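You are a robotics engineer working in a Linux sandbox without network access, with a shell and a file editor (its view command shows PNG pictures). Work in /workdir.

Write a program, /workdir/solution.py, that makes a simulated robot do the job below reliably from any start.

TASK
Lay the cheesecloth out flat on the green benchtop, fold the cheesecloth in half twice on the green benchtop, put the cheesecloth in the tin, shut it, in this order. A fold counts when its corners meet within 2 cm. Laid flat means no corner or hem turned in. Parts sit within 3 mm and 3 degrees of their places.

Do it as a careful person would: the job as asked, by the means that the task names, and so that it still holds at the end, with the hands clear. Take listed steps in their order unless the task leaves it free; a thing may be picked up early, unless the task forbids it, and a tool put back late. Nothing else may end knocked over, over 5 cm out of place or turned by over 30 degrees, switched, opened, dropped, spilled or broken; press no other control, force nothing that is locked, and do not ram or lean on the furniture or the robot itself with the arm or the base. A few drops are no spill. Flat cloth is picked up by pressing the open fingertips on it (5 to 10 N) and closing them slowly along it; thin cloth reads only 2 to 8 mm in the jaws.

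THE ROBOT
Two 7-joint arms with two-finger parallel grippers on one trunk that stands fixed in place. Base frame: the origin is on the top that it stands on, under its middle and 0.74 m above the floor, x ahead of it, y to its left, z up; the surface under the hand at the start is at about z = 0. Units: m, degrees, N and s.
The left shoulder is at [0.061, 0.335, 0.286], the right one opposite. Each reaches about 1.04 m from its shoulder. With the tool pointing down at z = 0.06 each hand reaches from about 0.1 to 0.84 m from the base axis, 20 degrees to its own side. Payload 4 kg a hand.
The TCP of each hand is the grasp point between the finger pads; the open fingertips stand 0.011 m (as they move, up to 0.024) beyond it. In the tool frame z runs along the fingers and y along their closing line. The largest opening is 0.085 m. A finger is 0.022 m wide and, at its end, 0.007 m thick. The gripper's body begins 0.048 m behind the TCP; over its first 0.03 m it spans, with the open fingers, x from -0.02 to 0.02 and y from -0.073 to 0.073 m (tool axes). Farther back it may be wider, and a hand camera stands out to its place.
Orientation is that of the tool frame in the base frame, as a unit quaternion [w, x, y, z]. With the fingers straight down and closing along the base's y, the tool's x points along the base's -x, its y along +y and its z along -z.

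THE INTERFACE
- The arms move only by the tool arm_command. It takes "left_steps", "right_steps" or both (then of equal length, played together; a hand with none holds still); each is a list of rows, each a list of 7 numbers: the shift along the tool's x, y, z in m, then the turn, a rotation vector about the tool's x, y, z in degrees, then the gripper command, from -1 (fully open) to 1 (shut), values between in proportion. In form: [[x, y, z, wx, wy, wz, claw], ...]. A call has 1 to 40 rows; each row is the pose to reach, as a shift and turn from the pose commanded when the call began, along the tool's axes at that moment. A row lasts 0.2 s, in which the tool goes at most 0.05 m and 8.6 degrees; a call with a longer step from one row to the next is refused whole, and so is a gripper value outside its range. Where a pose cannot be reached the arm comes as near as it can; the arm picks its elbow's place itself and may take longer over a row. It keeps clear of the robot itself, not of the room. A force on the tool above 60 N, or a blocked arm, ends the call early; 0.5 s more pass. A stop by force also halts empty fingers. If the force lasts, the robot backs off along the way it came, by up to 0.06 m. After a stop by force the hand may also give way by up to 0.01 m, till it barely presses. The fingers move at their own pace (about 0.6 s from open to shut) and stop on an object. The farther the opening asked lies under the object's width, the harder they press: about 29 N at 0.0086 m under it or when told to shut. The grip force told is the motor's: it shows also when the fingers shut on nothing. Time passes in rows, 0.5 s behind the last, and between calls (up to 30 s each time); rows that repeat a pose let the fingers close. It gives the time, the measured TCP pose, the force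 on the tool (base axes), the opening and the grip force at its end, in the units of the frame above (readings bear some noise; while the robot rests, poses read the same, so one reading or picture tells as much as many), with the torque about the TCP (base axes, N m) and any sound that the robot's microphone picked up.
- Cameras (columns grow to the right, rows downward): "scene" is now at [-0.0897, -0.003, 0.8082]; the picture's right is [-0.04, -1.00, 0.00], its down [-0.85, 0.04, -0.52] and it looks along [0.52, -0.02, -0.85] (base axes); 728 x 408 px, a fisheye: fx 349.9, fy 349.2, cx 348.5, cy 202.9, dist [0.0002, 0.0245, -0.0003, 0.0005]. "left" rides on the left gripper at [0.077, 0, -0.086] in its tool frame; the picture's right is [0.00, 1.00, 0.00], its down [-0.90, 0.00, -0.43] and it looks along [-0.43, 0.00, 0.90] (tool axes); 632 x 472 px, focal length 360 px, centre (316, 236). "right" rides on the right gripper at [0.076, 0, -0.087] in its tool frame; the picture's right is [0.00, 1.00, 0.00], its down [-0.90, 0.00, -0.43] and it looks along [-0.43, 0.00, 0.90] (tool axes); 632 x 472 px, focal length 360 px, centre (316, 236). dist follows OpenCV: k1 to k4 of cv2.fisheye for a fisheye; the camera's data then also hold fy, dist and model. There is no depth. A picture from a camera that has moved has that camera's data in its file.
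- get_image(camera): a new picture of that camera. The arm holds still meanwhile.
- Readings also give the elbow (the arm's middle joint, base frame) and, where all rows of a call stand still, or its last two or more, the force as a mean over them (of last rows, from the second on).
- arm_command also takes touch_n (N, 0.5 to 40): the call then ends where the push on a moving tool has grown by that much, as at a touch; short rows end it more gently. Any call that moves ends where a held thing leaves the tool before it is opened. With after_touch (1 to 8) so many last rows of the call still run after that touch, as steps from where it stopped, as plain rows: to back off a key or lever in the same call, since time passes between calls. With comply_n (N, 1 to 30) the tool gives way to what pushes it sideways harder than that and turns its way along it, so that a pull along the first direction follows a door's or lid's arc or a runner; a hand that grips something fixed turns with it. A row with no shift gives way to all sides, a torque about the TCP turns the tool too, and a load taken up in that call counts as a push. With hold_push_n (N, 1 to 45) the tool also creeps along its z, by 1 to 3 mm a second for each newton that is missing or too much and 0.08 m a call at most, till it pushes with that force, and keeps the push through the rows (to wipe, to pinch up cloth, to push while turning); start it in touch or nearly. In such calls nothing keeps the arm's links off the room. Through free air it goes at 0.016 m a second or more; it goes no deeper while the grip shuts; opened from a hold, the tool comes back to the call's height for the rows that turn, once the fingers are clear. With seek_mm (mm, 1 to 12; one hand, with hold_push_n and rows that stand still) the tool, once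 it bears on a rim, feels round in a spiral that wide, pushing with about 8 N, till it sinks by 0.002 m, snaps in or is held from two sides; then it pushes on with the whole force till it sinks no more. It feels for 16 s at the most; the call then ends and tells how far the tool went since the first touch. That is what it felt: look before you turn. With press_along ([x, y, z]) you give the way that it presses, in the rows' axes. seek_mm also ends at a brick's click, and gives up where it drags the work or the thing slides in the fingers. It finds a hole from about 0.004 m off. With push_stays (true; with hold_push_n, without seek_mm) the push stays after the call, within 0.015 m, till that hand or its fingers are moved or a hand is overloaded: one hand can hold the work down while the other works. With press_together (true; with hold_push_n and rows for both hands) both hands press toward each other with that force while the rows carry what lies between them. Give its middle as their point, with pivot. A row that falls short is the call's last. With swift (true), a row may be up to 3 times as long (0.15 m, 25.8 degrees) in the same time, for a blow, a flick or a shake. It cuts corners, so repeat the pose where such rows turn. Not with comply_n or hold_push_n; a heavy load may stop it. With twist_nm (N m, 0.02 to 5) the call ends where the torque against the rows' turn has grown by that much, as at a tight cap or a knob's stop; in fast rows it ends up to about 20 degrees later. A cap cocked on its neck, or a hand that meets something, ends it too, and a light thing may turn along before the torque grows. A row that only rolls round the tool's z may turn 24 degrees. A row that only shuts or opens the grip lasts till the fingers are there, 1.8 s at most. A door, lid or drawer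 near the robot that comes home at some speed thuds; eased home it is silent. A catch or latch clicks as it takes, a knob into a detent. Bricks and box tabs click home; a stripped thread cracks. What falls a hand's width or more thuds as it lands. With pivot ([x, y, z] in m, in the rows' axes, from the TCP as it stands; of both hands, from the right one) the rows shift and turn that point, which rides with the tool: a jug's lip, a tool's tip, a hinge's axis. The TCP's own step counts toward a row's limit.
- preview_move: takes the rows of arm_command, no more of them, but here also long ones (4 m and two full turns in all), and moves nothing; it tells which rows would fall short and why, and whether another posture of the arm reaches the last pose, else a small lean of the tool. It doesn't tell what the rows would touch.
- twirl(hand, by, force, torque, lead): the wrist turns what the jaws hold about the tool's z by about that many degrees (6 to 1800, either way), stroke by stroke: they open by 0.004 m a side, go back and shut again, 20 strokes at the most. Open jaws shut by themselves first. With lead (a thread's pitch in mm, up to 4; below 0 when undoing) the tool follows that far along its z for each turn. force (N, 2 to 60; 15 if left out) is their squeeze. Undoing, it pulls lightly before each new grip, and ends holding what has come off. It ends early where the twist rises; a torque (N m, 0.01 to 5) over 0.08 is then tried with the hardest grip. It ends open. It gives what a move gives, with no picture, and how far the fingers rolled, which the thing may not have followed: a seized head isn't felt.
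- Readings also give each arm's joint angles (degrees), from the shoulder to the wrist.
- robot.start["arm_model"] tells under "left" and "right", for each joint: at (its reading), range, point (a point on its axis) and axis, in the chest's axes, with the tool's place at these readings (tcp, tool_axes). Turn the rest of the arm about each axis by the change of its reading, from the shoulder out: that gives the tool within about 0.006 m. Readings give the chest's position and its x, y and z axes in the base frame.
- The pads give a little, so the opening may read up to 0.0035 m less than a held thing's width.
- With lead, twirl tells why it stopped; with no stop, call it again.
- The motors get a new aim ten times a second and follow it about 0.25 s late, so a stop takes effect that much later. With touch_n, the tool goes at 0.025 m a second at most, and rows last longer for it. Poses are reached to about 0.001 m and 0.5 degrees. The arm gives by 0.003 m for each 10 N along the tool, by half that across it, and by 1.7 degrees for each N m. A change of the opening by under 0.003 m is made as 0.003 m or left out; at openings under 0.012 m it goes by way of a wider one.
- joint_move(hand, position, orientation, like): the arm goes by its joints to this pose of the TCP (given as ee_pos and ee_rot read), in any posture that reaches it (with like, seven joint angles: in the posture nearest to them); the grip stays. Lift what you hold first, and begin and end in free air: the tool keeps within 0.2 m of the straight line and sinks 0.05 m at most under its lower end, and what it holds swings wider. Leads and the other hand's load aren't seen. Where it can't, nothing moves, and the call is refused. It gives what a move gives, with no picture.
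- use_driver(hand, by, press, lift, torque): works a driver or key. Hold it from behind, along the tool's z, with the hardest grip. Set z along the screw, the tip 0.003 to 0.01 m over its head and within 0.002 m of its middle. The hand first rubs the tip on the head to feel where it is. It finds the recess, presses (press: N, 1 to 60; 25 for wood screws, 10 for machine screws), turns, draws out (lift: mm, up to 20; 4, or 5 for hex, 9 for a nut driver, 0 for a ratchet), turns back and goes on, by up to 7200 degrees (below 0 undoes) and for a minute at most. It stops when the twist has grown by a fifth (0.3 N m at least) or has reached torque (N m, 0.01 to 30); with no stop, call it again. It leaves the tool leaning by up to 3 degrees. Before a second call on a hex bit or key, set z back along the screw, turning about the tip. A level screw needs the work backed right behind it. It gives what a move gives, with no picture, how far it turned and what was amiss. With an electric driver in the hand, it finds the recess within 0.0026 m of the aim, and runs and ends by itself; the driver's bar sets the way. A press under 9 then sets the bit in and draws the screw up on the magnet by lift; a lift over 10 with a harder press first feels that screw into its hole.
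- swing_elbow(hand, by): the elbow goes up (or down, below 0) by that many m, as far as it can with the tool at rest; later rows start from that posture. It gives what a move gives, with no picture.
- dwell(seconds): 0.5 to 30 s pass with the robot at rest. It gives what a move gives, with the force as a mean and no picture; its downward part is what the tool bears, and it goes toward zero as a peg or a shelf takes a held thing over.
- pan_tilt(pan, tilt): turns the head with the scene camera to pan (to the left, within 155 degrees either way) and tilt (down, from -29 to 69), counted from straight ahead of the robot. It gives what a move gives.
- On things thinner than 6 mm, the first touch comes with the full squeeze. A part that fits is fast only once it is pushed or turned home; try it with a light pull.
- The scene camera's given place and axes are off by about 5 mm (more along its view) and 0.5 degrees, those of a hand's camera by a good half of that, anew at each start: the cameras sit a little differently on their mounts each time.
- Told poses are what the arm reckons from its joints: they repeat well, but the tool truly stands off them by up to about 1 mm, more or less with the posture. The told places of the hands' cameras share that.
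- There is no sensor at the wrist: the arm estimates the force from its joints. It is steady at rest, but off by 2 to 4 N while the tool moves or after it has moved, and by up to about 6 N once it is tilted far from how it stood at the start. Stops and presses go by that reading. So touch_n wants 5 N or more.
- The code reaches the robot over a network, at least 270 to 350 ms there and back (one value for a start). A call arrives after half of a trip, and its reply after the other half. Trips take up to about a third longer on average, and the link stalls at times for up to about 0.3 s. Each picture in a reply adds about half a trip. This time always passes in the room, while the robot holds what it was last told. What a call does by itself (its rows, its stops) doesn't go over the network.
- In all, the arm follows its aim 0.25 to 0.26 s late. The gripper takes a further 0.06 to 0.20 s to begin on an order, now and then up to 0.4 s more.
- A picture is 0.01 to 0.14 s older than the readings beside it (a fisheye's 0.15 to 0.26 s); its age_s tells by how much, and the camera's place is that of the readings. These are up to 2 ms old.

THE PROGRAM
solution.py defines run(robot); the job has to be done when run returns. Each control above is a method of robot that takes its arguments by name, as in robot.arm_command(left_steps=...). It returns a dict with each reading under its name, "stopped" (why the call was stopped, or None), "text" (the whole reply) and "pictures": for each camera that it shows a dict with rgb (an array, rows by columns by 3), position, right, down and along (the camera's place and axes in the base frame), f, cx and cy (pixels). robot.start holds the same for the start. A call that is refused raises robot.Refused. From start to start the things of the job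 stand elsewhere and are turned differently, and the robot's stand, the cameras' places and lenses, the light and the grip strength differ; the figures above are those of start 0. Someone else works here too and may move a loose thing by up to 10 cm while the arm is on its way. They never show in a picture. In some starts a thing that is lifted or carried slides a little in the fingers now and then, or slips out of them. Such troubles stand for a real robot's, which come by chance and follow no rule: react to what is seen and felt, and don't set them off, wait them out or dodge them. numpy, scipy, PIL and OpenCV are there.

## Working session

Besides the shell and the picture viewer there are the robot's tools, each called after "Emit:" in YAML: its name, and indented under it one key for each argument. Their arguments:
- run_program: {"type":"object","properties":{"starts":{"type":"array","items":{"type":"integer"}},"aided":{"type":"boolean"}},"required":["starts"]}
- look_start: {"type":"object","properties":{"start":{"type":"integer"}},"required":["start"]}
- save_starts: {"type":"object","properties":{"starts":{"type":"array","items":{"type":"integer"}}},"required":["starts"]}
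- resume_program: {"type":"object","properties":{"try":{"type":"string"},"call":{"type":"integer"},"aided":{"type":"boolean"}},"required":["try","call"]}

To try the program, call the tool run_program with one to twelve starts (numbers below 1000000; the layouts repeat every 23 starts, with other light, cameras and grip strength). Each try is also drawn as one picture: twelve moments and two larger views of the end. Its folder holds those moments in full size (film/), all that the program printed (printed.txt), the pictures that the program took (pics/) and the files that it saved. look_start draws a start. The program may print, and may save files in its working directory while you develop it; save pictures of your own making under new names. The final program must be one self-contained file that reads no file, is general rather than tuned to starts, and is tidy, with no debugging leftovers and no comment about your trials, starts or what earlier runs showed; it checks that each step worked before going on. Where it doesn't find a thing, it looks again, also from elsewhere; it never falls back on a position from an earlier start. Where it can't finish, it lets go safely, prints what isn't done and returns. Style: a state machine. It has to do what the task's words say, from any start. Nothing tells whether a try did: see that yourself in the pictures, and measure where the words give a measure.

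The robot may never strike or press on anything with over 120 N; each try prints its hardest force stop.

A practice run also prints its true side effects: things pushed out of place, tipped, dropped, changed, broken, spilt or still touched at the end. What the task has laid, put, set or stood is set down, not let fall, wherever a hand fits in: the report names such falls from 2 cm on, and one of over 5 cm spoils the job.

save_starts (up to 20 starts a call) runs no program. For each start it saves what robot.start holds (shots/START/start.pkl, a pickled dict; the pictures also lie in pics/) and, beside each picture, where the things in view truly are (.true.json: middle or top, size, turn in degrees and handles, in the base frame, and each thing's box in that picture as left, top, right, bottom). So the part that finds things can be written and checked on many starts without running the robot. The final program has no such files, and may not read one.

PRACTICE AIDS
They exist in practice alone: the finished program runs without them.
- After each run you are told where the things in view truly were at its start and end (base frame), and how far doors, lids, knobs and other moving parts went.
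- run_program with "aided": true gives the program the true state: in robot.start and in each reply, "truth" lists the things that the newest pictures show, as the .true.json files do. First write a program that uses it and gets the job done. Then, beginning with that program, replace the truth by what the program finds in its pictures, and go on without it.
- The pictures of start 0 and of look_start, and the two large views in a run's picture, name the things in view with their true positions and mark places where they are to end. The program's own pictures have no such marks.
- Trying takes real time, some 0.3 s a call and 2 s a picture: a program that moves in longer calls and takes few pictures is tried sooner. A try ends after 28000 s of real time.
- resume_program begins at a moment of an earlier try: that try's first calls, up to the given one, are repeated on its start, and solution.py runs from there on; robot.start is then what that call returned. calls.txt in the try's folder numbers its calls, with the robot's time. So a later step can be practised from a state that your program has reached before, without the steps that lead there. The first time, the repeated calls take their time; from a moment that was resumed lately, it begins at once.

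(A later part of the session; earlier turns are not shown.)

```bash
cd /workdir; python3 -c "
import cv2,numpy as np,json,pickle
ids=list(range(12,24))
ims=[cv2.imread(f'shots/{i}/pics/000_scene.png') for i in ids]
cv2.imwrite('/tmp/m.png',np.vstack([np.hstack(ims[r*3:r*3+3]) for r in range(4)]))
ims=[cv2.imread(f'shots/{i}/pics/000_right.png') for i in range(12)]
cv2.imwrite('/tmp/m2.png',np.vstack([np.hstack(ims[r*3:r*3+3]) for r in range(4)]))
for i in list(range(26))+[46]:
    d={t['name']:t for t in json.load(open(f'shots/{i}/pics/000_scene.true.json'))['things']}
    s=pickle.load(open(f'shots/{i}/start.pkl','rb'))
    b=d['green benchtop'];t=d['tin'];l=d['blue tin lid'];c=d['cheesecloth']
    print(i,'bench',b['top'],b['yaw'],'tin',t['centre'][:2],t['yaw'],t['size'],'lid',l['centre'][:2],l['yaw'],'cloth',c['centre'][:2],c['lies_open'],'D %.3f'%np.hypot(*(np.array(t['centre'][:2])-l['centre'][:2])),s['left_ee_pos'],s['right_ee_pos'],s['chest position'], list(d)[5:])
"
```

```text
0 bench [0.28, -0.05, 0.0] -90.0 tin [0.351, 0.32] 64.0 [0.244, 0.244, 0.045] lid [0.354, -0.369] -25.0 cloth [0.363, -0.005] 0.25 D 0.689 [0.5291, 0.4719, 0.2446] [0.3731, -0.047, 0.3339] [0.0, -0.0001, 0.2857] []
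1 bench [0.28, -0.05, 0.0] -90.0 tin [0.3, 0.342] -75.0 [0.244, 0.244, 0.045] lid [0.43, -0.336] 11.0 cloth [0.416, -0.023] 0.27 D 0.690 [0.4657, 0.49, 0.3012] [0.376, 0.005, 0.2673] [-0.0, -0.0, 0.2859] []
2 bench [0.18, 0.25, 0.0] -90.0 tin [0.262, 0.541] -98.0 [0.244, 0.244, 0.045] lid [0.224, -0.03] 95.0 cloth [0.336, 0.224] 0.28 D 0.572 [0.4589, 0.5966, 0.258] [0.3742, 0.036, 0.3436] [0.0001, -0.0001, 0.2857] []
3 bench [0.304, 0.191, 0.0] -135.0 tin [0.625, 0.396] -166.0 [0.244, 0.244, 0.045] lid [0.193, -0.098] 140.0 cloth [0.419, 0.119] 0.26 D 0.656 [0.4532, 0.5268, 0.2873] [0.3752, 0.0208, 0.2484] [0.0, -0.0001, 0.2857] []
4 bench [0.28, -0.05, 0.0] -90.0 tin [0.433, 0.358] 179.0 [0.244, 0.244, 0.045] lid [0.324, -0.34] 112.0 cloth [0.474, -0.049] 0.29 D 0.706 [0.5165, 0.4086, 0.2711] [0.3759, 0.0121, 0.2896] [-0.0, -0.0001, 0.2857] []
5 bench [0.23, 0.0, 0.0] -90.0 tin [0.345, 0.309] 10.0 [0.244, 0.244, 0.045] lid [0.323, -0.327] 78.0 cloth [0.413, 0.042] 0.27 D 0.636 [0.5185, 0.5382, 0.2679] [0.3752, 0.0296, 0.2473] [-0.0001, 0.0, 0.2859] []
6 bench [0.28, -0.05, 0.0] -90.0 tin [0.417, 0.288] 81.0 [0.244, 0.244, 0.045] lid [0.353, -0.403] -30.0 cloth [0.412, -0.067] 0.29 D 0.694 [0.5513, 0.4439, 0.2703] [0.3754, -0.0249, 0.3377] [0.0, 0.0001, 0.2858] []
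7 bench [0.18, -0.05, 0.0] -90.0 tin [0.307, 0.31] 176.0 [0.244, 0.244, 0.045] lid [0.326, -0.388] -131.0 cloth [0.356, -0.048] 0.27 D 0.698 [0.4434, 0.4431, 0.3242] [0.3764, 0.0135, 0.2858] [0.0001, -0.0, 0.2859] []
8 bench [0.304, 0.191, 0.0] -135.0 tin [0.646, 0.325] 158.0 [0.244, 0.244, 0.045] lid [0.222, -0.107] 41.0 cloth [0.412, 0.101] 0.28 D 0.605 [0.441, 0.5145, 0.2562] [0.3764, 0.0096, 0.2464] [-0.0001, 0.0002, 0.2859] []
9 bench [0.28, -0.05, 0.0] -90.0 tin [0.42, 0.331] 64.0 [0.244, 0.244, 0.045] lid [0.35, -0.44] -51.0 cloth [0.466, -0.089] 0.24 D 0.774 [0.4267, 0.3353, 0.3367] [0.3745, -0.033, 0.3276] [-0.0, 0.0001, 0.2858] []
10 bench [0.304, 0.191, 0.0] -135.0 tin [0.648, 0.409] 9.0 [0.244, 0.244, 0.045] lid [0.201, -0.156] -42.0 cloth [0.435, 0.119] 0.26 D 0.720 [0.4318, 0.6088, 0.287] [0.3753, 0.0232, 0.245] [-0.0001, 0.0001, 0.2856] []
11 bench [0.28, -0.05, 0.0] -90.0 tin [0.39, 0.426] 6.0 [0.244, 0.244, 0.045] lid [0.314, -0.289] -175.0 cloth [0.429, 0.009] 0.24 D 0.719 [0.4586, 0.5114, 0.2699] [0.3757, 0.0033, 0.2981] [0.0001, 0.0, 0.2857] []
12 bench [0.28, -0.05, 0.0] -90.0 tin [0.293, 0.372] -154.0 [0.244, 0.244, 0.045] lid [0.354, -0.362] -16.0 cloth [0.428, -0.002] 0.28 D 0.737 [0.4972, 0.4327, 0.3247] [0.3755, 0.0218, 0.3186] [0.0001, 0.0001, 0.286] []
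13 bench [0.27, 0.1, 0.0] 90.0 tin [0.346, -0.271] 81.0 [0.244, 0.244, 0.045] lid [0.263, 0.35] -98.0 cloth [0.127, 0.128] 0.27 D 0.627 [0.3693, 0.0724, 0.3311] [0.4507, -0.3035, 0.288] [0.0001, -0.0001, 0.2858] []
14 bench [0.28, -0.05, 0.0] -90.0 tin [0.33, 0.34] 163.0 [0.244, 0.244, 0.045] lid [0.358, -0.46] -29.0 cloth [0.439, -0.047] 0.25 D 0.800 [0.4064, 0.4467, 0.3397] [0.3765, 0.001, 0.349] [-0.0, 0.0001, 0.2857] []
15 bench [0.28, -0.05, 0.0] -90.0 tin [0.387, 0.358] 64.0 [0.244, 0.244, 0.045] lid [0.4, -0.353] -154.0 cloth [0.369, 0.006] 0.25 D 0.711 [0.464, 0.4057, 0.2538] [0.3768, 0.0104, 0.3285] [-0.0001, -0.0002, 0.2857] []
16 bench [0.28, -0.05, 0.0] -90.0 tin [0.439, 0.36] -14.0 [0.244, 0.244, 0.045] lid [0.453, -0.452] -162.0 cloth [0.419, -0.075] 0.28 D 0.812 [0.5115, 0.375, 0.2558] [0.456, -0.059, 0.2465] [-0.0001, -0.0, 0.2858] []
17 bench [0.28, -0.05, 0.0] -90.0 tin [0.368, 0.315] -106.0 [0.244, 0.244, 0.045] lid [0.429, -0.434] 63.0 cloth [0.475, 0.004] 0.28 D 0.751 [0.4129, 0.3535, 0.3414] [0.3737, -0.0413, 0.2963] [0.0, 0.0, 0.2859] []
18 bench [0.28, -0.05, 0.0] -90.0 tin [0.367, 0.335] -84.0 [0.244, 0.244, 0.045] lid [0.354, -0.337] 121.0 cloth [0.457, -0.108] 0.25 D 0.672 [0.4893, 0.3925, 0.2672] [0.3766, 0.0144, 0.2697] [0.0, -0.0001, 0.2858] []
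19 bench [0.28, -0.05, 0.0] -90.0 tin [0.471, 0.386] -83.0 [0.244, 0.244, 0.045] lid [0.35, -0.439] -59.0 cloth [0.406, -0.018] 0.27 D 0.834 [0.4263, 0.4727, 0.3175] [0.3765, 0.0062, 0.2904] [0.0001, -0.0001, 0.2859] []
20 bench [0.28, -0.05, 0.0] -90.0 tin [0.365, 0.315] -86.0 [0.244, 0.244, 0.045] lid [0.378, -0.471] 28.0 cloth [0.378, -0.06] 0.26 D 0.786 [0.4581, 0.3996, 0.3406] [0.3745, -0.0391, 0.2824] [-0.0, -0.0002, 0.286] []
21 bench [0.28, -0.05, 0.0] -90.0 tin [0.373, 0.347] 130.0 [0.244, 0.244, 0.045] lid [0.362, -0.361] 124.0 cloth [0.369, -0.016] 0.36 D 0.708 [0.415, 0.3503, 0.3135] [0.3746, -0.0376, 0.281] [0.0001, -0.0002, 0.2857] []
22 bench [0.28, -0.05, 0.0] -90.0 tin [0.399, 0.313] 4.0 [0.244, 0.244, 0.045] lid [0.333, -0.323] 62.0 cloth [0.471, -0.02] 0.27 D 0.639 [0.4489, 0.4064, 0.2461] [0.3738, -0.0419, 0.3397] [0.0, -0.0001, 0.2858] []
23 bench [0.28, -0.05, 0.0] -90.0 tin [0.351, 0.32] 64.0 [0.244, 0.244, 0.045] lid [0.354, -0.369] -25.0 cloth [0.363, -0.005] 0.25 D 0.689 [0.4262, 0.4299, 0.258] [0.3746, -0.0355, 0.3236] [0.0, 0.0002, 0.2858] []
24 bench [0.28, -0.05, 0.0] -90.0 tin [0.3, 0.342] -74.0 [0.244, 0.244, 0.045] lid [0.43, -0.336] 11.0 cloth [0.416, -0.023] 0.27 D 0.690 [0.4983, 0.5898, 0.2734] [0.3757, 0.0047, 0.2659] [0.0001, -0.0001, 0.2859] []
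25 bench [0.18, 0.25, 0.0] -90.0 tin [0.262, 0.541] -98.0 [0.244, 0.244, 0.045] lid [0.224, -0.03] 95.0 cloth [0.336, 0.224] 0.28 D 0.572 [0.4296, 0.5255, 0.3196] [0.3731, 0.0454, 0.3323] [-0.0001, 0.0001, 0.2858] []
46 bench [0.28, -0.05, 0.0] -90.0 tin [0.351, 0.32] 64.0 [0.244, 0.244, 0.045] lid [0.354, -0.369] -25.0 cloth [0.363, -0.005] 0.25 D 0.689 [0.4973, 0.3817, 0.3488] [0.4569, -0.0506, 0.2528] [-0.0, -0.0001, 0.2858] []
```

View /tmp/m.png

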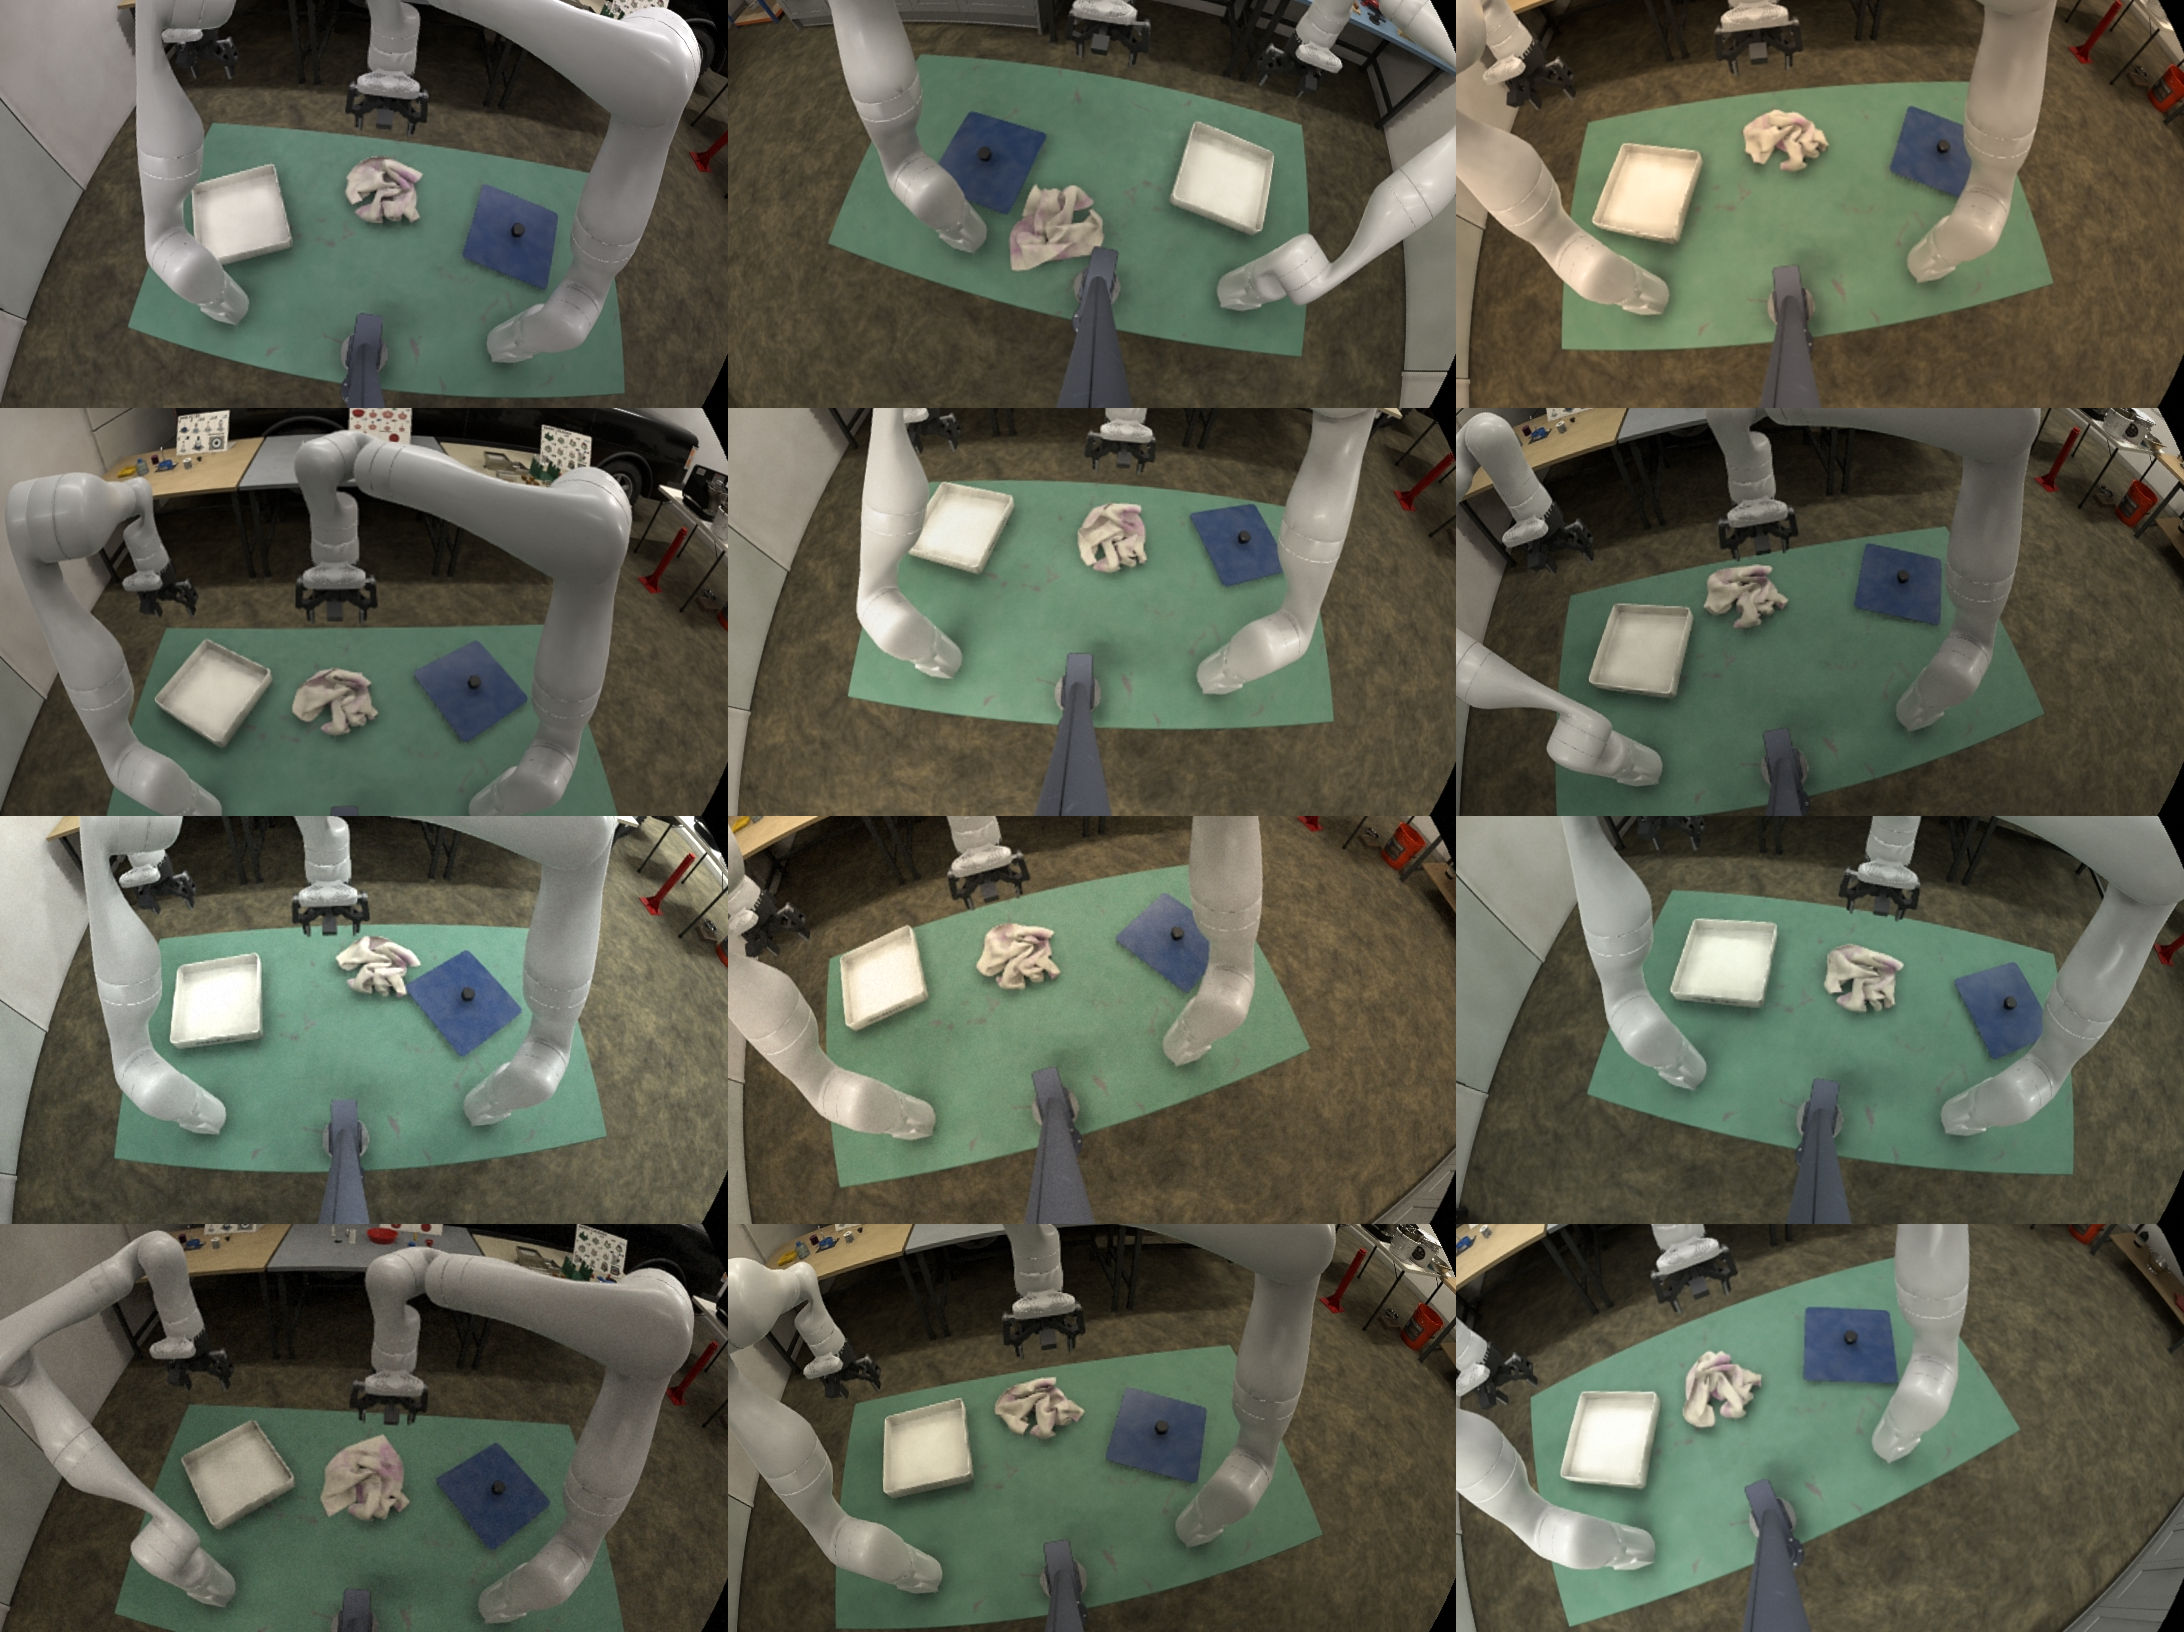

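View /tmp/m2.png

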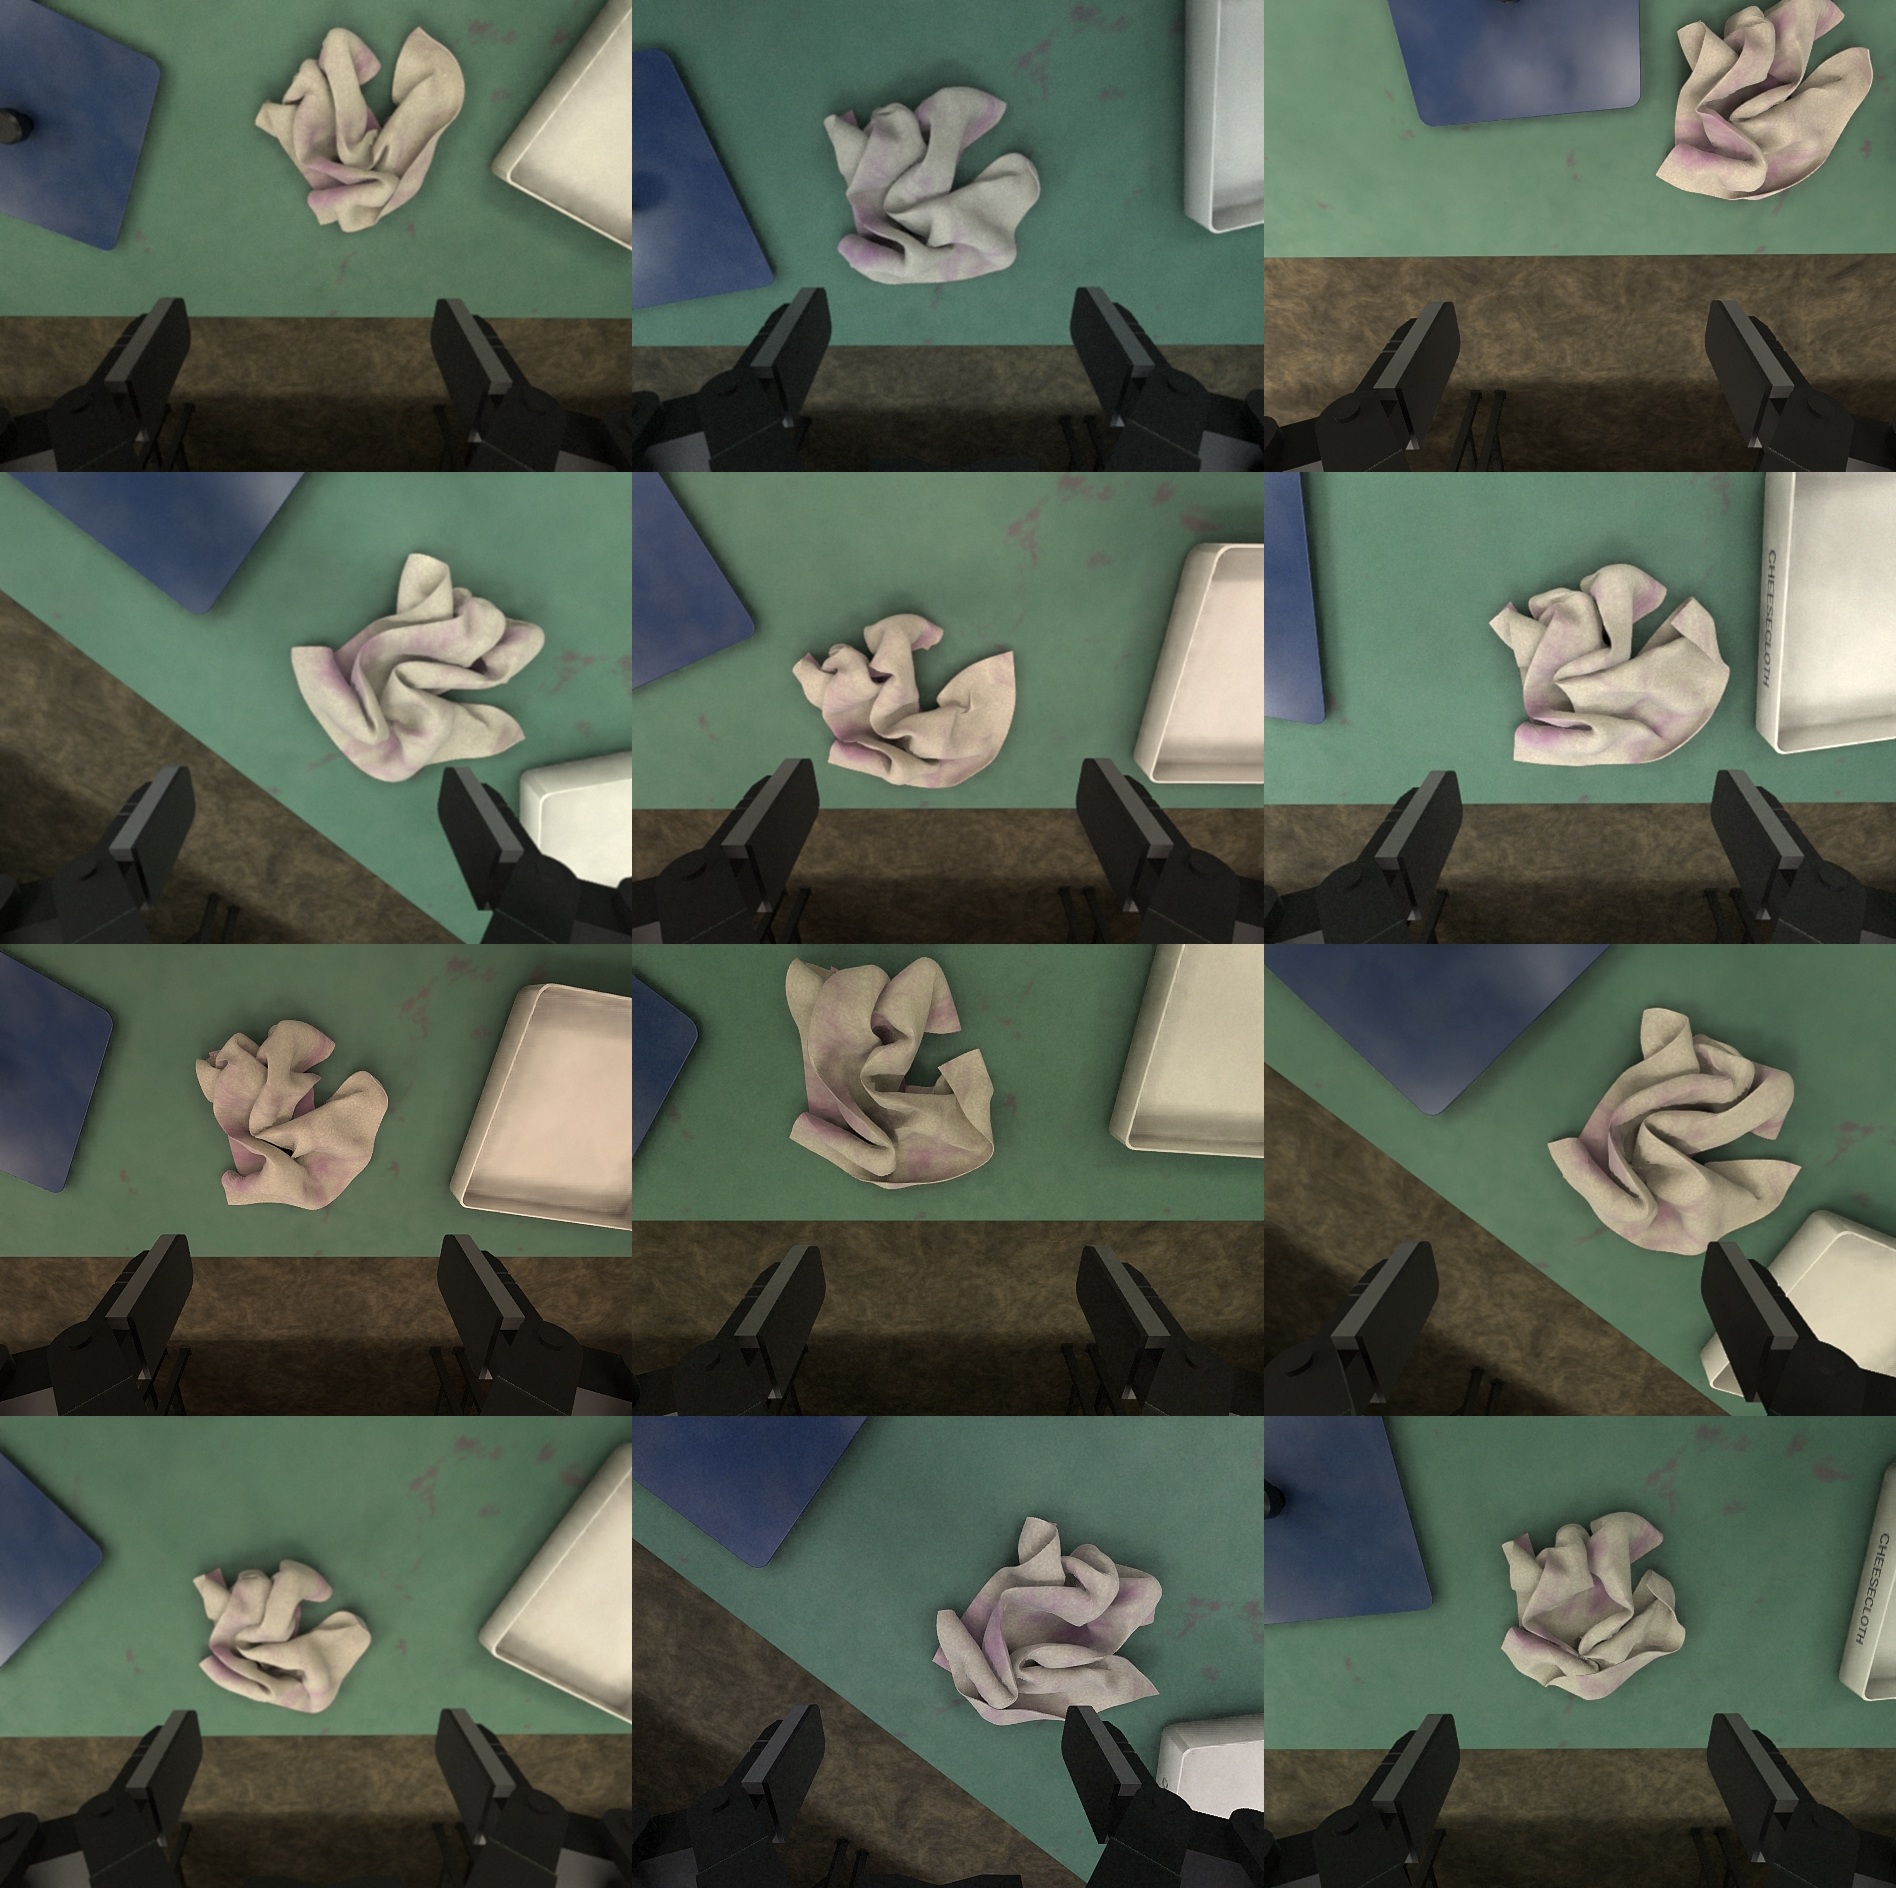

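```bash
mkdir -p /workdir/dev && cd /workdir/dev && cat > xlib.py <<'EOF'
import time, pickle, json, os
import numpy as np, cv2
from scipy.spatial.transform import Rotation as Rot
H = ('left', 'right')
DOWN = np.diag([-1., 1., -1.])
def rz(a): return Rot.from_euler('z', a, degrees=True).as_matrix()
def ori(yaw): return rz(yaw) @ DOWN
def claw(w): return float(np.clip(1 - 2 * w / 0.085, -1, 1))
class X:
    def __init__(s, robot):
        s.r = robot; s.last = robot.start; s.t0 = time.time(); s.n = 0
        s.w = {h: (0.085 if s.last[h + '_opening'] > 0.08 else 0.0 if s.last[h + '_opening'] < 0.012 else s.last[h + '_opening']) for h in H}
    def pos(s, h): return np.array(s.last[h + '_ee_pos'])
    def R(s, h):
        q = s.last[h + '_ee_rot']; return Rot.from_quat([q[1], q[2], q[3], q[0]]).as_matrix()
    def yaw(s, h):
        R = s.R(h); return np.degrees(np.arctan2(-R[0, 1], R[1, 1]))
    def log(s, tag):
        l = s.last
        print('%-10s t=%.1f real=%.0f' % (tag, l['t'], time.time() - s.t0), l['stopped'], flush=True)
        for h in H:
            print('    ', h[0], l[h + '_ee_pos'], 'yaw %.0f' % s.yaw(h), 'F', l[h + '_force'], 'op', l[h + '_opening'], 'q', [round(a) for a in l[h + '_joint angles']])
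        for t in l.get('truth', []) if isinstance(l.get('truth', []), list) else l['truth']['things']:
            if t['name'] == 'cheesecloth': print('     ', {k: v for k, v in t.items() if k not in ('name', 'box', 'corners')})
    def play(s, paths, tag='', **kw):
        n = max(len(p) for p in paths.values())
        for i0 in range(0, n, 40):
            a = {}
            for h, p in paths.items():
                p = p + [p[-1]] * (n - len(p))
                P, R = s.pos(h), s.R(h)
                a[h + '_steps'] = [[*map(float, R.T @ (np.array(q) - P)), *map(float, Rot.from_matrix(R.T @ Q).as_rotvec(degrees=True)), claw(w)] for q, Q, w in p[i0:i0 + 40]]
                s.w[h] = p[i0:i0 + 40][-1][2]
            s.last = s.r.arm_command(**a, **kw)
            if s.last['stopped']: break
        if tag: s.log(tag)
        return s.last
    def line(s, h, p, dyaw=0., w=None, step=0.04, n=None, start=None):
        P, y0 = (s.pos(h), s.yaw(h)) if start is None else start
        w = s.w[h] if w is None else w
        n = n or int(max(1, np.ceil(np.linalg.norm(np.array(p) - P) / step), np.ceil(abs(dyaw) / 8)))
        return [(P + (np.array(p) - P) * k / n, ori(y0 + dyaw * k / n), w) for k in range(1, n + 1)]
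    def go(s, tag='', step=0.04, kw={}, **g):
        ns = [len(s.line(h, *a, step=step)) for h, a in g.items()]
        return s.play({h: s.line(h, *a, n=max(ns)) for h, a in g.items()}, tag, **kw)
    def pic(s, cam):
        r = s.r.get_image(camera=cam)
        s.lastpic = r
        return r['pictures'][cam]
    def truth(s, name, r=None):
        t = (r or s.last)['truth']
        t = t if isinstance(t, list) else t['things']
        return [a for a in t if a['name'] == name][0]
EOF
cat > e1.py <<'EOF'
def run(robot):
    x = X(robot)
    print(os.getcwd(), os.listdir('.'), os.path.exists('/workdir/dev'), type(robot.start.get('truth')))
    x.log('start')
    x.go('a', right=((0.28, -0.2, 0.2), -60), left=((0.45, 0.2, 0.25), -100))
    print(x.last['text']); print(x.last.keys(), x.last['pictures'].keys())
    x.go('b', right=((0.17, -0.12, 0.04), 0))
    for w in (0.085, 0.06, 0.04, 0.025, 0.0):
        x.go('', right=((0.17, -0.12, 0.034), 0, w))
        x.go('touch%.3f' % w, right=((0.17, -0.12, 0.0), 0, w), step=0.004, kw=dict(touch_n=6))
        x.go('', right=((0.17, -0.12, 0.034), 0, w))
    print(x.last['text'])
    r = robot.get_image(camera='scene'); print(r['text'], r.keys())
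    x.log('end')
EOF
cat xlib.py e1.py > ../solution.py
```

```text
(no output)
```

Emit:
run_program:
  starts: [0]
  aided: true

```text
start 0: the program ran to its end; ended at 29 s after 18 calls; force stops 0; side effects: none; picture: runs/003_start0/film.png
truly, at the start (base frame, m): cheesecloth middle [0.363, -0.005, 0.021], its own corners [[0.33, -0.099, 0.001], [0.294, 0.02, 0.001], [0.263, 0.051, 0.03], [0.48, -0.039, 0.001]], 25% lying open; green benchtop top [0.28, -0.05, 0.0], turned -90.0 degrees; cloth tin top [0.351, 0.32, 0.004], turned 64.0 degrees; tin middle [0.351, 0.32, 0.023], turned 64.0 degrees; blue tin lid middle [0.354, -0.369, 0.022], turned -25.0 degrees
truly, at the end (base frame, m): cheesecloth middle [0.363, -0.005, 0.021], its own corners [[0.33, -0.099, 0.001], [0.294, 0.02, 0.001], [0.263, 0.051, 0.03], [0.48, -0.039, 0.001]], 25% lying open; green benchtop top [0.28, -0.05, 0.0], turned -90.0 degrees; cloth tin top [0.351, 0.32, 0.004], turned 64.0 degrees; tin middle [0.351, 0.32, 0.023], turned 64.0 degrees; blue tin lid middle [0.354, -0.369, 0.022], turned -25.0 degrees
 0.02, 0.001], [0.263, 0.051, 0.03], [0.48, -0.039, 0.001]], 'lies_open': 0.25}
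touch0.025 t=22.9 real=18 stopped in row 5 (right hand): the force on the tool changed by as much as was asked; the commanded pose now lies on the row's line, as far along as the tool got
     l [0.45, 0.2003, 0.2502] yaw -100 F [-0.5, 0.5, -0.2] op 0.0852 q [40, 18, 29, 98, -9, 66, -89]
     r [0.1708, -0.1205, 0.0239] yaw -60 F [0.7, -0.7, 0.5] op 0.0247 q [39, 35, -31, 144, 77, 18, -21]
      {'centre': [0.363, -0.005, 0.021], 'top_z': 0.064, 'own_corners': [[0.33, -0.099, 0.001], [0.294, 0.02, 0.001], [0.263, 0.051, 0.03], [0.48, -0.039, 0.001]], 'lies_open': 0.25}
touch0.000 t=27.1 real=22 stopped in row 4 (right hand): the force on the tool changed by as much as was asked; the commanded pose now lies on the row's line, as far along as the tool got
     l [0.45, 0.2003, 0.2502] yaw -100 F [-0.5, 0.6, -0.2] op 0.0852 q [40, 18, 29, 98, -9, 66, -89]
     r [0.1706, -0.1198, 0.0239] yaw -60 F [-0.8, 1.4, 1.3] op 0.0 q [39, 35, -31, 144, 76, 18, -21]
      {'centre': [0.363, -0.005, 0.021], 'top_z': 0.064, 'own_corners': [[0.33, -0.099, 0.001], [0.294, 0.02, 0.001], [0.263, 0.051, 0.03], [0.48, -0.039, 0.001]], 'lies_open': 0.25}
t: 28.1
left_ee_pos: [0.45, 0.2003, 0.2502]
left_ee_rot: [0.002, 0.765, 0.644, 0.001]
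left_force: [-0.5, 0.5, -0.2]
left_ft_torque: [0.06, -0.1, 0.05]
left_opening: 0.0852
left_grasp_force: 0.1
left_joint angles: [40.0, 17.8, 28.8, 97.9, -9.2, 66.4, -88.8]
left_elbow: [0.1649, 0.25, 0.6849]
right_ee_pos: [0.1696, -0.1198, 0.0339]
right_ee_rot: [0.0, 0.502, 0.865, 0.001]
right_force: [-1.5, 0.5, -0.1]
right_ft_torque: [-0.03, -0.19, 0.17]
right_opening: 0.0
right_grasp_force: 23.9
right_joint angles: [36.5, 33.8, -34.6, 144.0, 69.8, 19.8, -15.2]
right_elbow: [0.2489, -0.1981, 0.6381]
right joints allow a turn about the tool's z of: [270.0, -210.0]
chest position: [0.0, -0.0001, 0.2857]
chest axes: [[1.0, 0.0, 0.0], [0.0, 1.0, 0.0], [0.0, 0.0, 1.0]]
head pan, tilt: [-2.5, 58.4]
taken dict_keys(['stopped', 'text', 'taken', 'truth', 'pictures'])
end        t=28.1 real=25 None
     l [0.45, 0.2003, 0.2502] yaw -100 F [-0.5, 0.5, -0.2] op 0.0852 q [40, 18, 29, 98, -9, 66, -89]
     r [0.1696, -0.1198, 0.0339] yaw -60 F [-1.5, 0.5, -0.1] op 0.0 q [36, 34, -35, 144, 70, 20, -15]
      {'centre': [0.363, -0.005, 0.021], 'top_z': 0.064, 'own_corners': [[0.33, -0.099, 0.001], [0.294, 0.02, 0.001], [0.263, 0.051, 0.03], [0.48, -0.039, 0.001]], 'lies_open': 0.25}
```

```bash
cd /workdir; ls -R runs/003_start0 | head -40; head -60 runs/003_start0/printed.txt | cut -c1-260; grep -A2 touch0 runs/003_start0/printed.txt | grep ' r '; cat runs/003_start0/calls.txt | cut -c1-150 | head
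```

```text
runs/003_start0:
calls.txt
film
film.png
pics
printed.txt
solution.py

runs/003_start0/film:
00_0s.png
01_5s.png
02_5s.png
03_11s.png
04_17s.png
05_17s.png
06_23s.png
07_23s.png
08_28s.png
09_28s.png
10_28s.png
11_29s.png

runs/003_start0/pics:
000_left.json
000_left.png
000_right.json
000_right.png
000_scene.json
000_scene.png
023_scene.json
023_scene.png
/workdir/runs/003_start0 ['.link', 'solution.py', 'printed.txt', 'pics'] True <class 'list'>
start      t=0.0 real=0 None
     l [0.5291, 0.4719, 0.2446] yaw -0 F [0.0, 0.0, 0.0] op 0.0852 q [15, 34, 54, 84, -28, 76, -139]
     r [0.3731, -0.047, 0.3339] yaw -0 F [0.0, 0.0, 0.0] op 0.0852 q [34, 16, -11, 83, 3, 81, 135]
      {'centre': [0.363, -0.005, 0.021], 'top_z': 0.064, 'own_corners': [[0.33, -0.099, 0.001], [0.294, 0.02, 0.001], [0.263, 0.051, 0.03], [0.48, -0.039, 0.001]], 'lies_open': 0.25}
a          t=3.5 real=3 None
     l [0.45, 0.1997, 0.2505] yaw -100 F [-0.6, 0.8, -0.4] op 0.0852 q [40, 18, 29, 98, -9, 66, -89]
     r [0.2802, -0.1999, 0.1998] yaw -60 F [-0.3, 1.0, 0.8] op 0.0852 q [28, 2, -2, 127, 0, 51, 90]
      {'centre': [0.363, -0.005, 0.021], 'top_z': 0.064, 'own_corners': [[0.33, -0.099, 0.001], [0.294, 0.02, 0.001], [0.263, 0.051, 0.03], [0.48, -0.039, 0.001]], 'lies_open': 0.25}
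t: 3.5
left_ee_pos: [0.45, 0.1997, 0.2505]
left_ee_rot: [0.002, 0.766, 0.643, 0.002]
left_force: [-0.6, 0.8, -0.4]
left_ft_torque: [0.04, -0.11, 0.04]
left_opening: 0.0852
left_grasp_force: 0.1
left_joint angles: [40.1, 17.8, 28.8, 97.9, -9.2, 66.4, -88.8]
left_elbow: [0.1649, 0.25, 0.6849]
right_ee_pos: [0.2802, -0.1999, 0.1998]
right_ee_rot: [-0.002, 0.499, 0.867, -0.001]
right_force: [-0.3, 1.0, 0.8]
right_ft_torque: [-0.07, 0.2, 0.2]
right_opening: 0.0852
right_grasp_force: 0.0
right_joint angles: [28.0, 1.7, -2.3, 127.1, 0.0, 51.4, 89.9]
right_elbow: [0.073, -0.3293, 0.706]
left joints allow a turn about the tool's z of: [340.0, -140.0]
right joints allow a turn about the tool's z of: [260.0, -80.0]
chest position: [0.0, -0.0001, 0.2857]
chest axes: [[1.0, -0.0001, 0.0], [0.0001, 1.0, 0.0], [0.0, 0.0, 1.0]]
head pan, tilt: [-2.5, 58.4]
dict_keys(['stopped', 'text', 't', 'left_ee_pos', 'left_ee_rot', 'left_force', 'left_ft_torque', 'left_opening', 'left_grasp_force', 'left_joint angles', 'left_elbow', 'right_ee_pos', 'right_ee_rot', 'right_force', 'right_ft_torque', 'right_opening', 'right_gr
b          t=5.5 real=4 None
     l [0.4501, 0.2003, 0.2502] yaw -100 F [-0.6, 0.6, -0.3] op 0.0852 q [40, 18, 29, 98, -9, 66, -89]
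     r [0.1701, -0.1197, 0.0393] yaw -60 F [0.4, 0.9, 0.1] op 0.0852 q [61, 27, -2, 144, 10, 8, 48]
      {'centre': [0.363, -0.005, 0.021], 'top_z': 0.064, 'own_corners': [[0.33, -0.099, 0.001], [0.294, 0.02, 0.001], [0.263, 0.051, 0.03], [0.48, -0.039, 0.001]], 'lies_open': 0.25}
touch0.085 t=9.6 real=8 stopped in row 8 (right hand): the force on the tool changed by as much as was asked; the commanded pose now lies on the row's line, as far along as the tool got
     l [0.4501, 0.2003, 0.2503] yaw -100 F [-0.6, 0.6, -0.3] op 0.0852 q [40, 18, 29, 98, -9, 66, -89]
     r [0.1702, -0.1201, 0.0111] yaw -60 F [-0.5, -0.2, 2.2] op 0.0852 q [44, 37, -25, 145, 86, 15, -30]
      {'centre': [0.363, -0.005, 0.021], 'top_z': 0.064, 'own_corners': [[0.33, -0.099, 0.001], [0.294, 0.02, 0.001], [0.263, 0.051, 0.03], [0.48, -0.039, 0.001]], 'lies_open': 0.25}
touch0.060 t=14.2 real=11 stopped in row 6 (right hand): the force on the tool changed by as much as was asked; the commanded pose now lies on the row's line, as far along as the tool got
     l [0.45, 0.2003, 0.2502] yaw -100 F [-0.5, 0.5, -0.2] op 0.0852 q [40, 18, 29, 98, -9, 66, -89]
     r [0.168, -0.1207, 0.0207] yaw -60 F [-2.2, -1.2, 11.6] op 0.0516 q [42, 35, -28, 145, 79, 16, -23]
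      {'centre': [0.363, -0.005, 0.021], 'top_z': 0.064, 'own_corners': [[0.33, -0.099, 0.001], [0.294, 0.02, 0.001], [0.263, 0.051, 0.03], [0.48, -0.039, 0.001]], 'lies_open': 0.25}
touch0.040 t=18.6 real=15 stopped in row 5 (right hand): the force on the tool changed by as much as was asked; the commanded pose now lies on the row's line, as far along as the tool got
     l [0.45, 0.2003, 0.2502] yaw -100 F [-0.5, 0.6, -0.2] op 0.0852 q [40, 18, 29, 98, -9, 66, -89]
     r [0.1697, -0.1197, 0.0225] yaw -60 F [-0.7, 0.5, 4.0] op 0.0396 q [39, 36, -31, 144, 78, 18, -23]
      {'centre': [0.363, -0.005, 0.021], 'top_z': 0.064, 'own_corners': [[0.33, -0.099, 0.001], [0.294, 0.02, 0.001], [0.263, 0.051, 0.03], [0.48, -0.039, 0.001]], 'lies_open': 0.25}
touch0.025 t=22.9 real=18 stopped in row 5 (right hand): the force on the tool changed by as much as was asked; the commanded pose now lies on the row's line, as far along as the tool got
     l [0.45, 0.2003, 0.2502] yaw -100 F [-0.5, 0.5, -0.2] op 0.0852 q [40, 18, 29, 98, -9, 66, -89]
     r [0.1708, -0.1205, 0.0239] yaw -60 F [0.7, -0.7, 0.5] op 0.0247 q [39, 35, -31, 144, 77, 18, -21]
      {'centre': [0.363, -0.005, 0.021], 'top_z': 0.064, 'own_corners': [[0.33, -0.099, 0.001], [0.294, 0.02, 0.001], [0.263, 0.051, 0.03], [0.48, -0.039, 0.001]], 'lies_open': 0.25}
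touch0.000 t=27.1 real=22 stopped in row 4 (right hand): the force on the tool changed by as much as was asked; the commanded pose now lies on the row's line, as far along as the tool got
     l [0.45, 0.2003, 0.2502] yaw -100 F [-0.5, 0.6, -0.2] op 0.0852 q [40, 18, 29, 98, -9, 66, -89]
     r [0.1706, -0.1198, 0.0239] yaw -60 F [-0.8, 1.4, 1.3] op 0.0 q [39, 35, -31, 144, 76, 18, -21]
      {'centre': [0.363, -0.005, 0.021], 'top_z': 0.064, 'own_corners': [[0.33, -0.099, 0.001], [0.294, 0.02, 0.001], [0.263, 0.051, 0.03], [0.48, -0.039, 0.001]], 'lies_open': 0.25}
t: 28.1
left_ee_pos: [0.45, 0.2003, 0.2502]
left_ee_rot: [0.002, 0.765, 0.644, 0.001]
left_force: [-0.5, 0.5, -0.2]
     r [0.1702, -0.1201, 0.0111] yaw -60 F [-0.5, -0.2, 2.2] op 0.0852 q [44, 37, -25, 145, 86, 15, -30]
     r [0.168, -0.1207, 0.0207] yaw -60 F [-2.2, -1.2, 11.6] op 0.0516 q [42, 35, -28, 145, 79, 16, -23]
     r [0.1697, -0.1197, 0.0225] yaw -60 F [-0.7, 0.5, 4.0] op 0.0396 q [39, 36, -31, 144, 78, 18, -23]
     r [0.1708, -0.1205, 0.0239] yaw -60 F [0.7, -0.7, 0.5] op 0.0247 q [39, 35, -31, 144, 77, 18, -21]
     r [0.1706, -0.1198, 0.0239] yaw -60 F [-0.8, 1.4, 1.3] op 0.0 q [39, 35, -31, 144, 76, 18, -21]
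1 3.5 s arm_command
2 5.5 s arm_command
3 6.6 s arm_command
4 9.6 s arm_command
5 10.7 s arm_command
6 12.2 s arm_command
7 14.2 s arm_command
8 15.3 s arm_command
9 16.8 s arm_command
10 18.6 s arm_command
```

```bash
cd /workdir/dev && cat > cam.py <<'EOF'
import numpy as np, cv2, json
def load(path):
    c=json.load(open(path+'.json')); c['rgb']=cv2.imread(path+'.png')[:,:,::-1].copy()
    for k in ('position','right','down','along'): c[k]=np.array(c[k])
    return c
def project(c,P):
    d=np.asarray(P,float)-c['position']
    x,y,z=d@c['right'],d@c['down'],d@c['along']
    if c.get('model')=='fisheye':
        r=np.hypot(x,y)+1e-12; th=np.arctan2(r,z); k=c['dist']
        td=th*(1+k[0]*th**2+k[1]*th**4+k[2]*th**6+k[3]*th**8)
        return np.stack([c['cx']+c['f']*td*x/r,c['cy']+c['fy']*td*y/r],-1)
    return np.stack([c['cx']+c['f']*x/z,c['cy']+c['f']*y/z],-1)
EOF
python3 -c "
from cam import *
tiles=[]
for i in [0,1,4,6,9,11,12,14,15,16,17,19,20,21,22]:
    c=load(f'../shots/{i}/pics/000_right'); t=json.load(open(f'../shots/{i}/pics/000_right.true.json'))['things'][0]
    im=c['rgb'][:,:,::-1].copy()
    for k,p in enumerate(project(c,t['own_corners'])):
        cv2.circle(im,tuple(map(int,p)),3,(0,0,255),-1); cv2.putText(im,str(k),(int(p[0])+5,int(p[1])),0,0.6,(0,255,255),2)
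    m=project(c,t['centre']); 
    tile=cv2.getRectSubPix(im,(320,320),tuple(map(float,m))); cv2.putText(tile,'s%d'%i,(5,20),0,0.7,(255,255,255),2); tiles.append(tile)
cv2.imwrite('/tmp/m.png',np.vstack([np.hstack(tiles[r*5:r*5+5]) for r in range(3)]))
"
```

```text
(no output)
```

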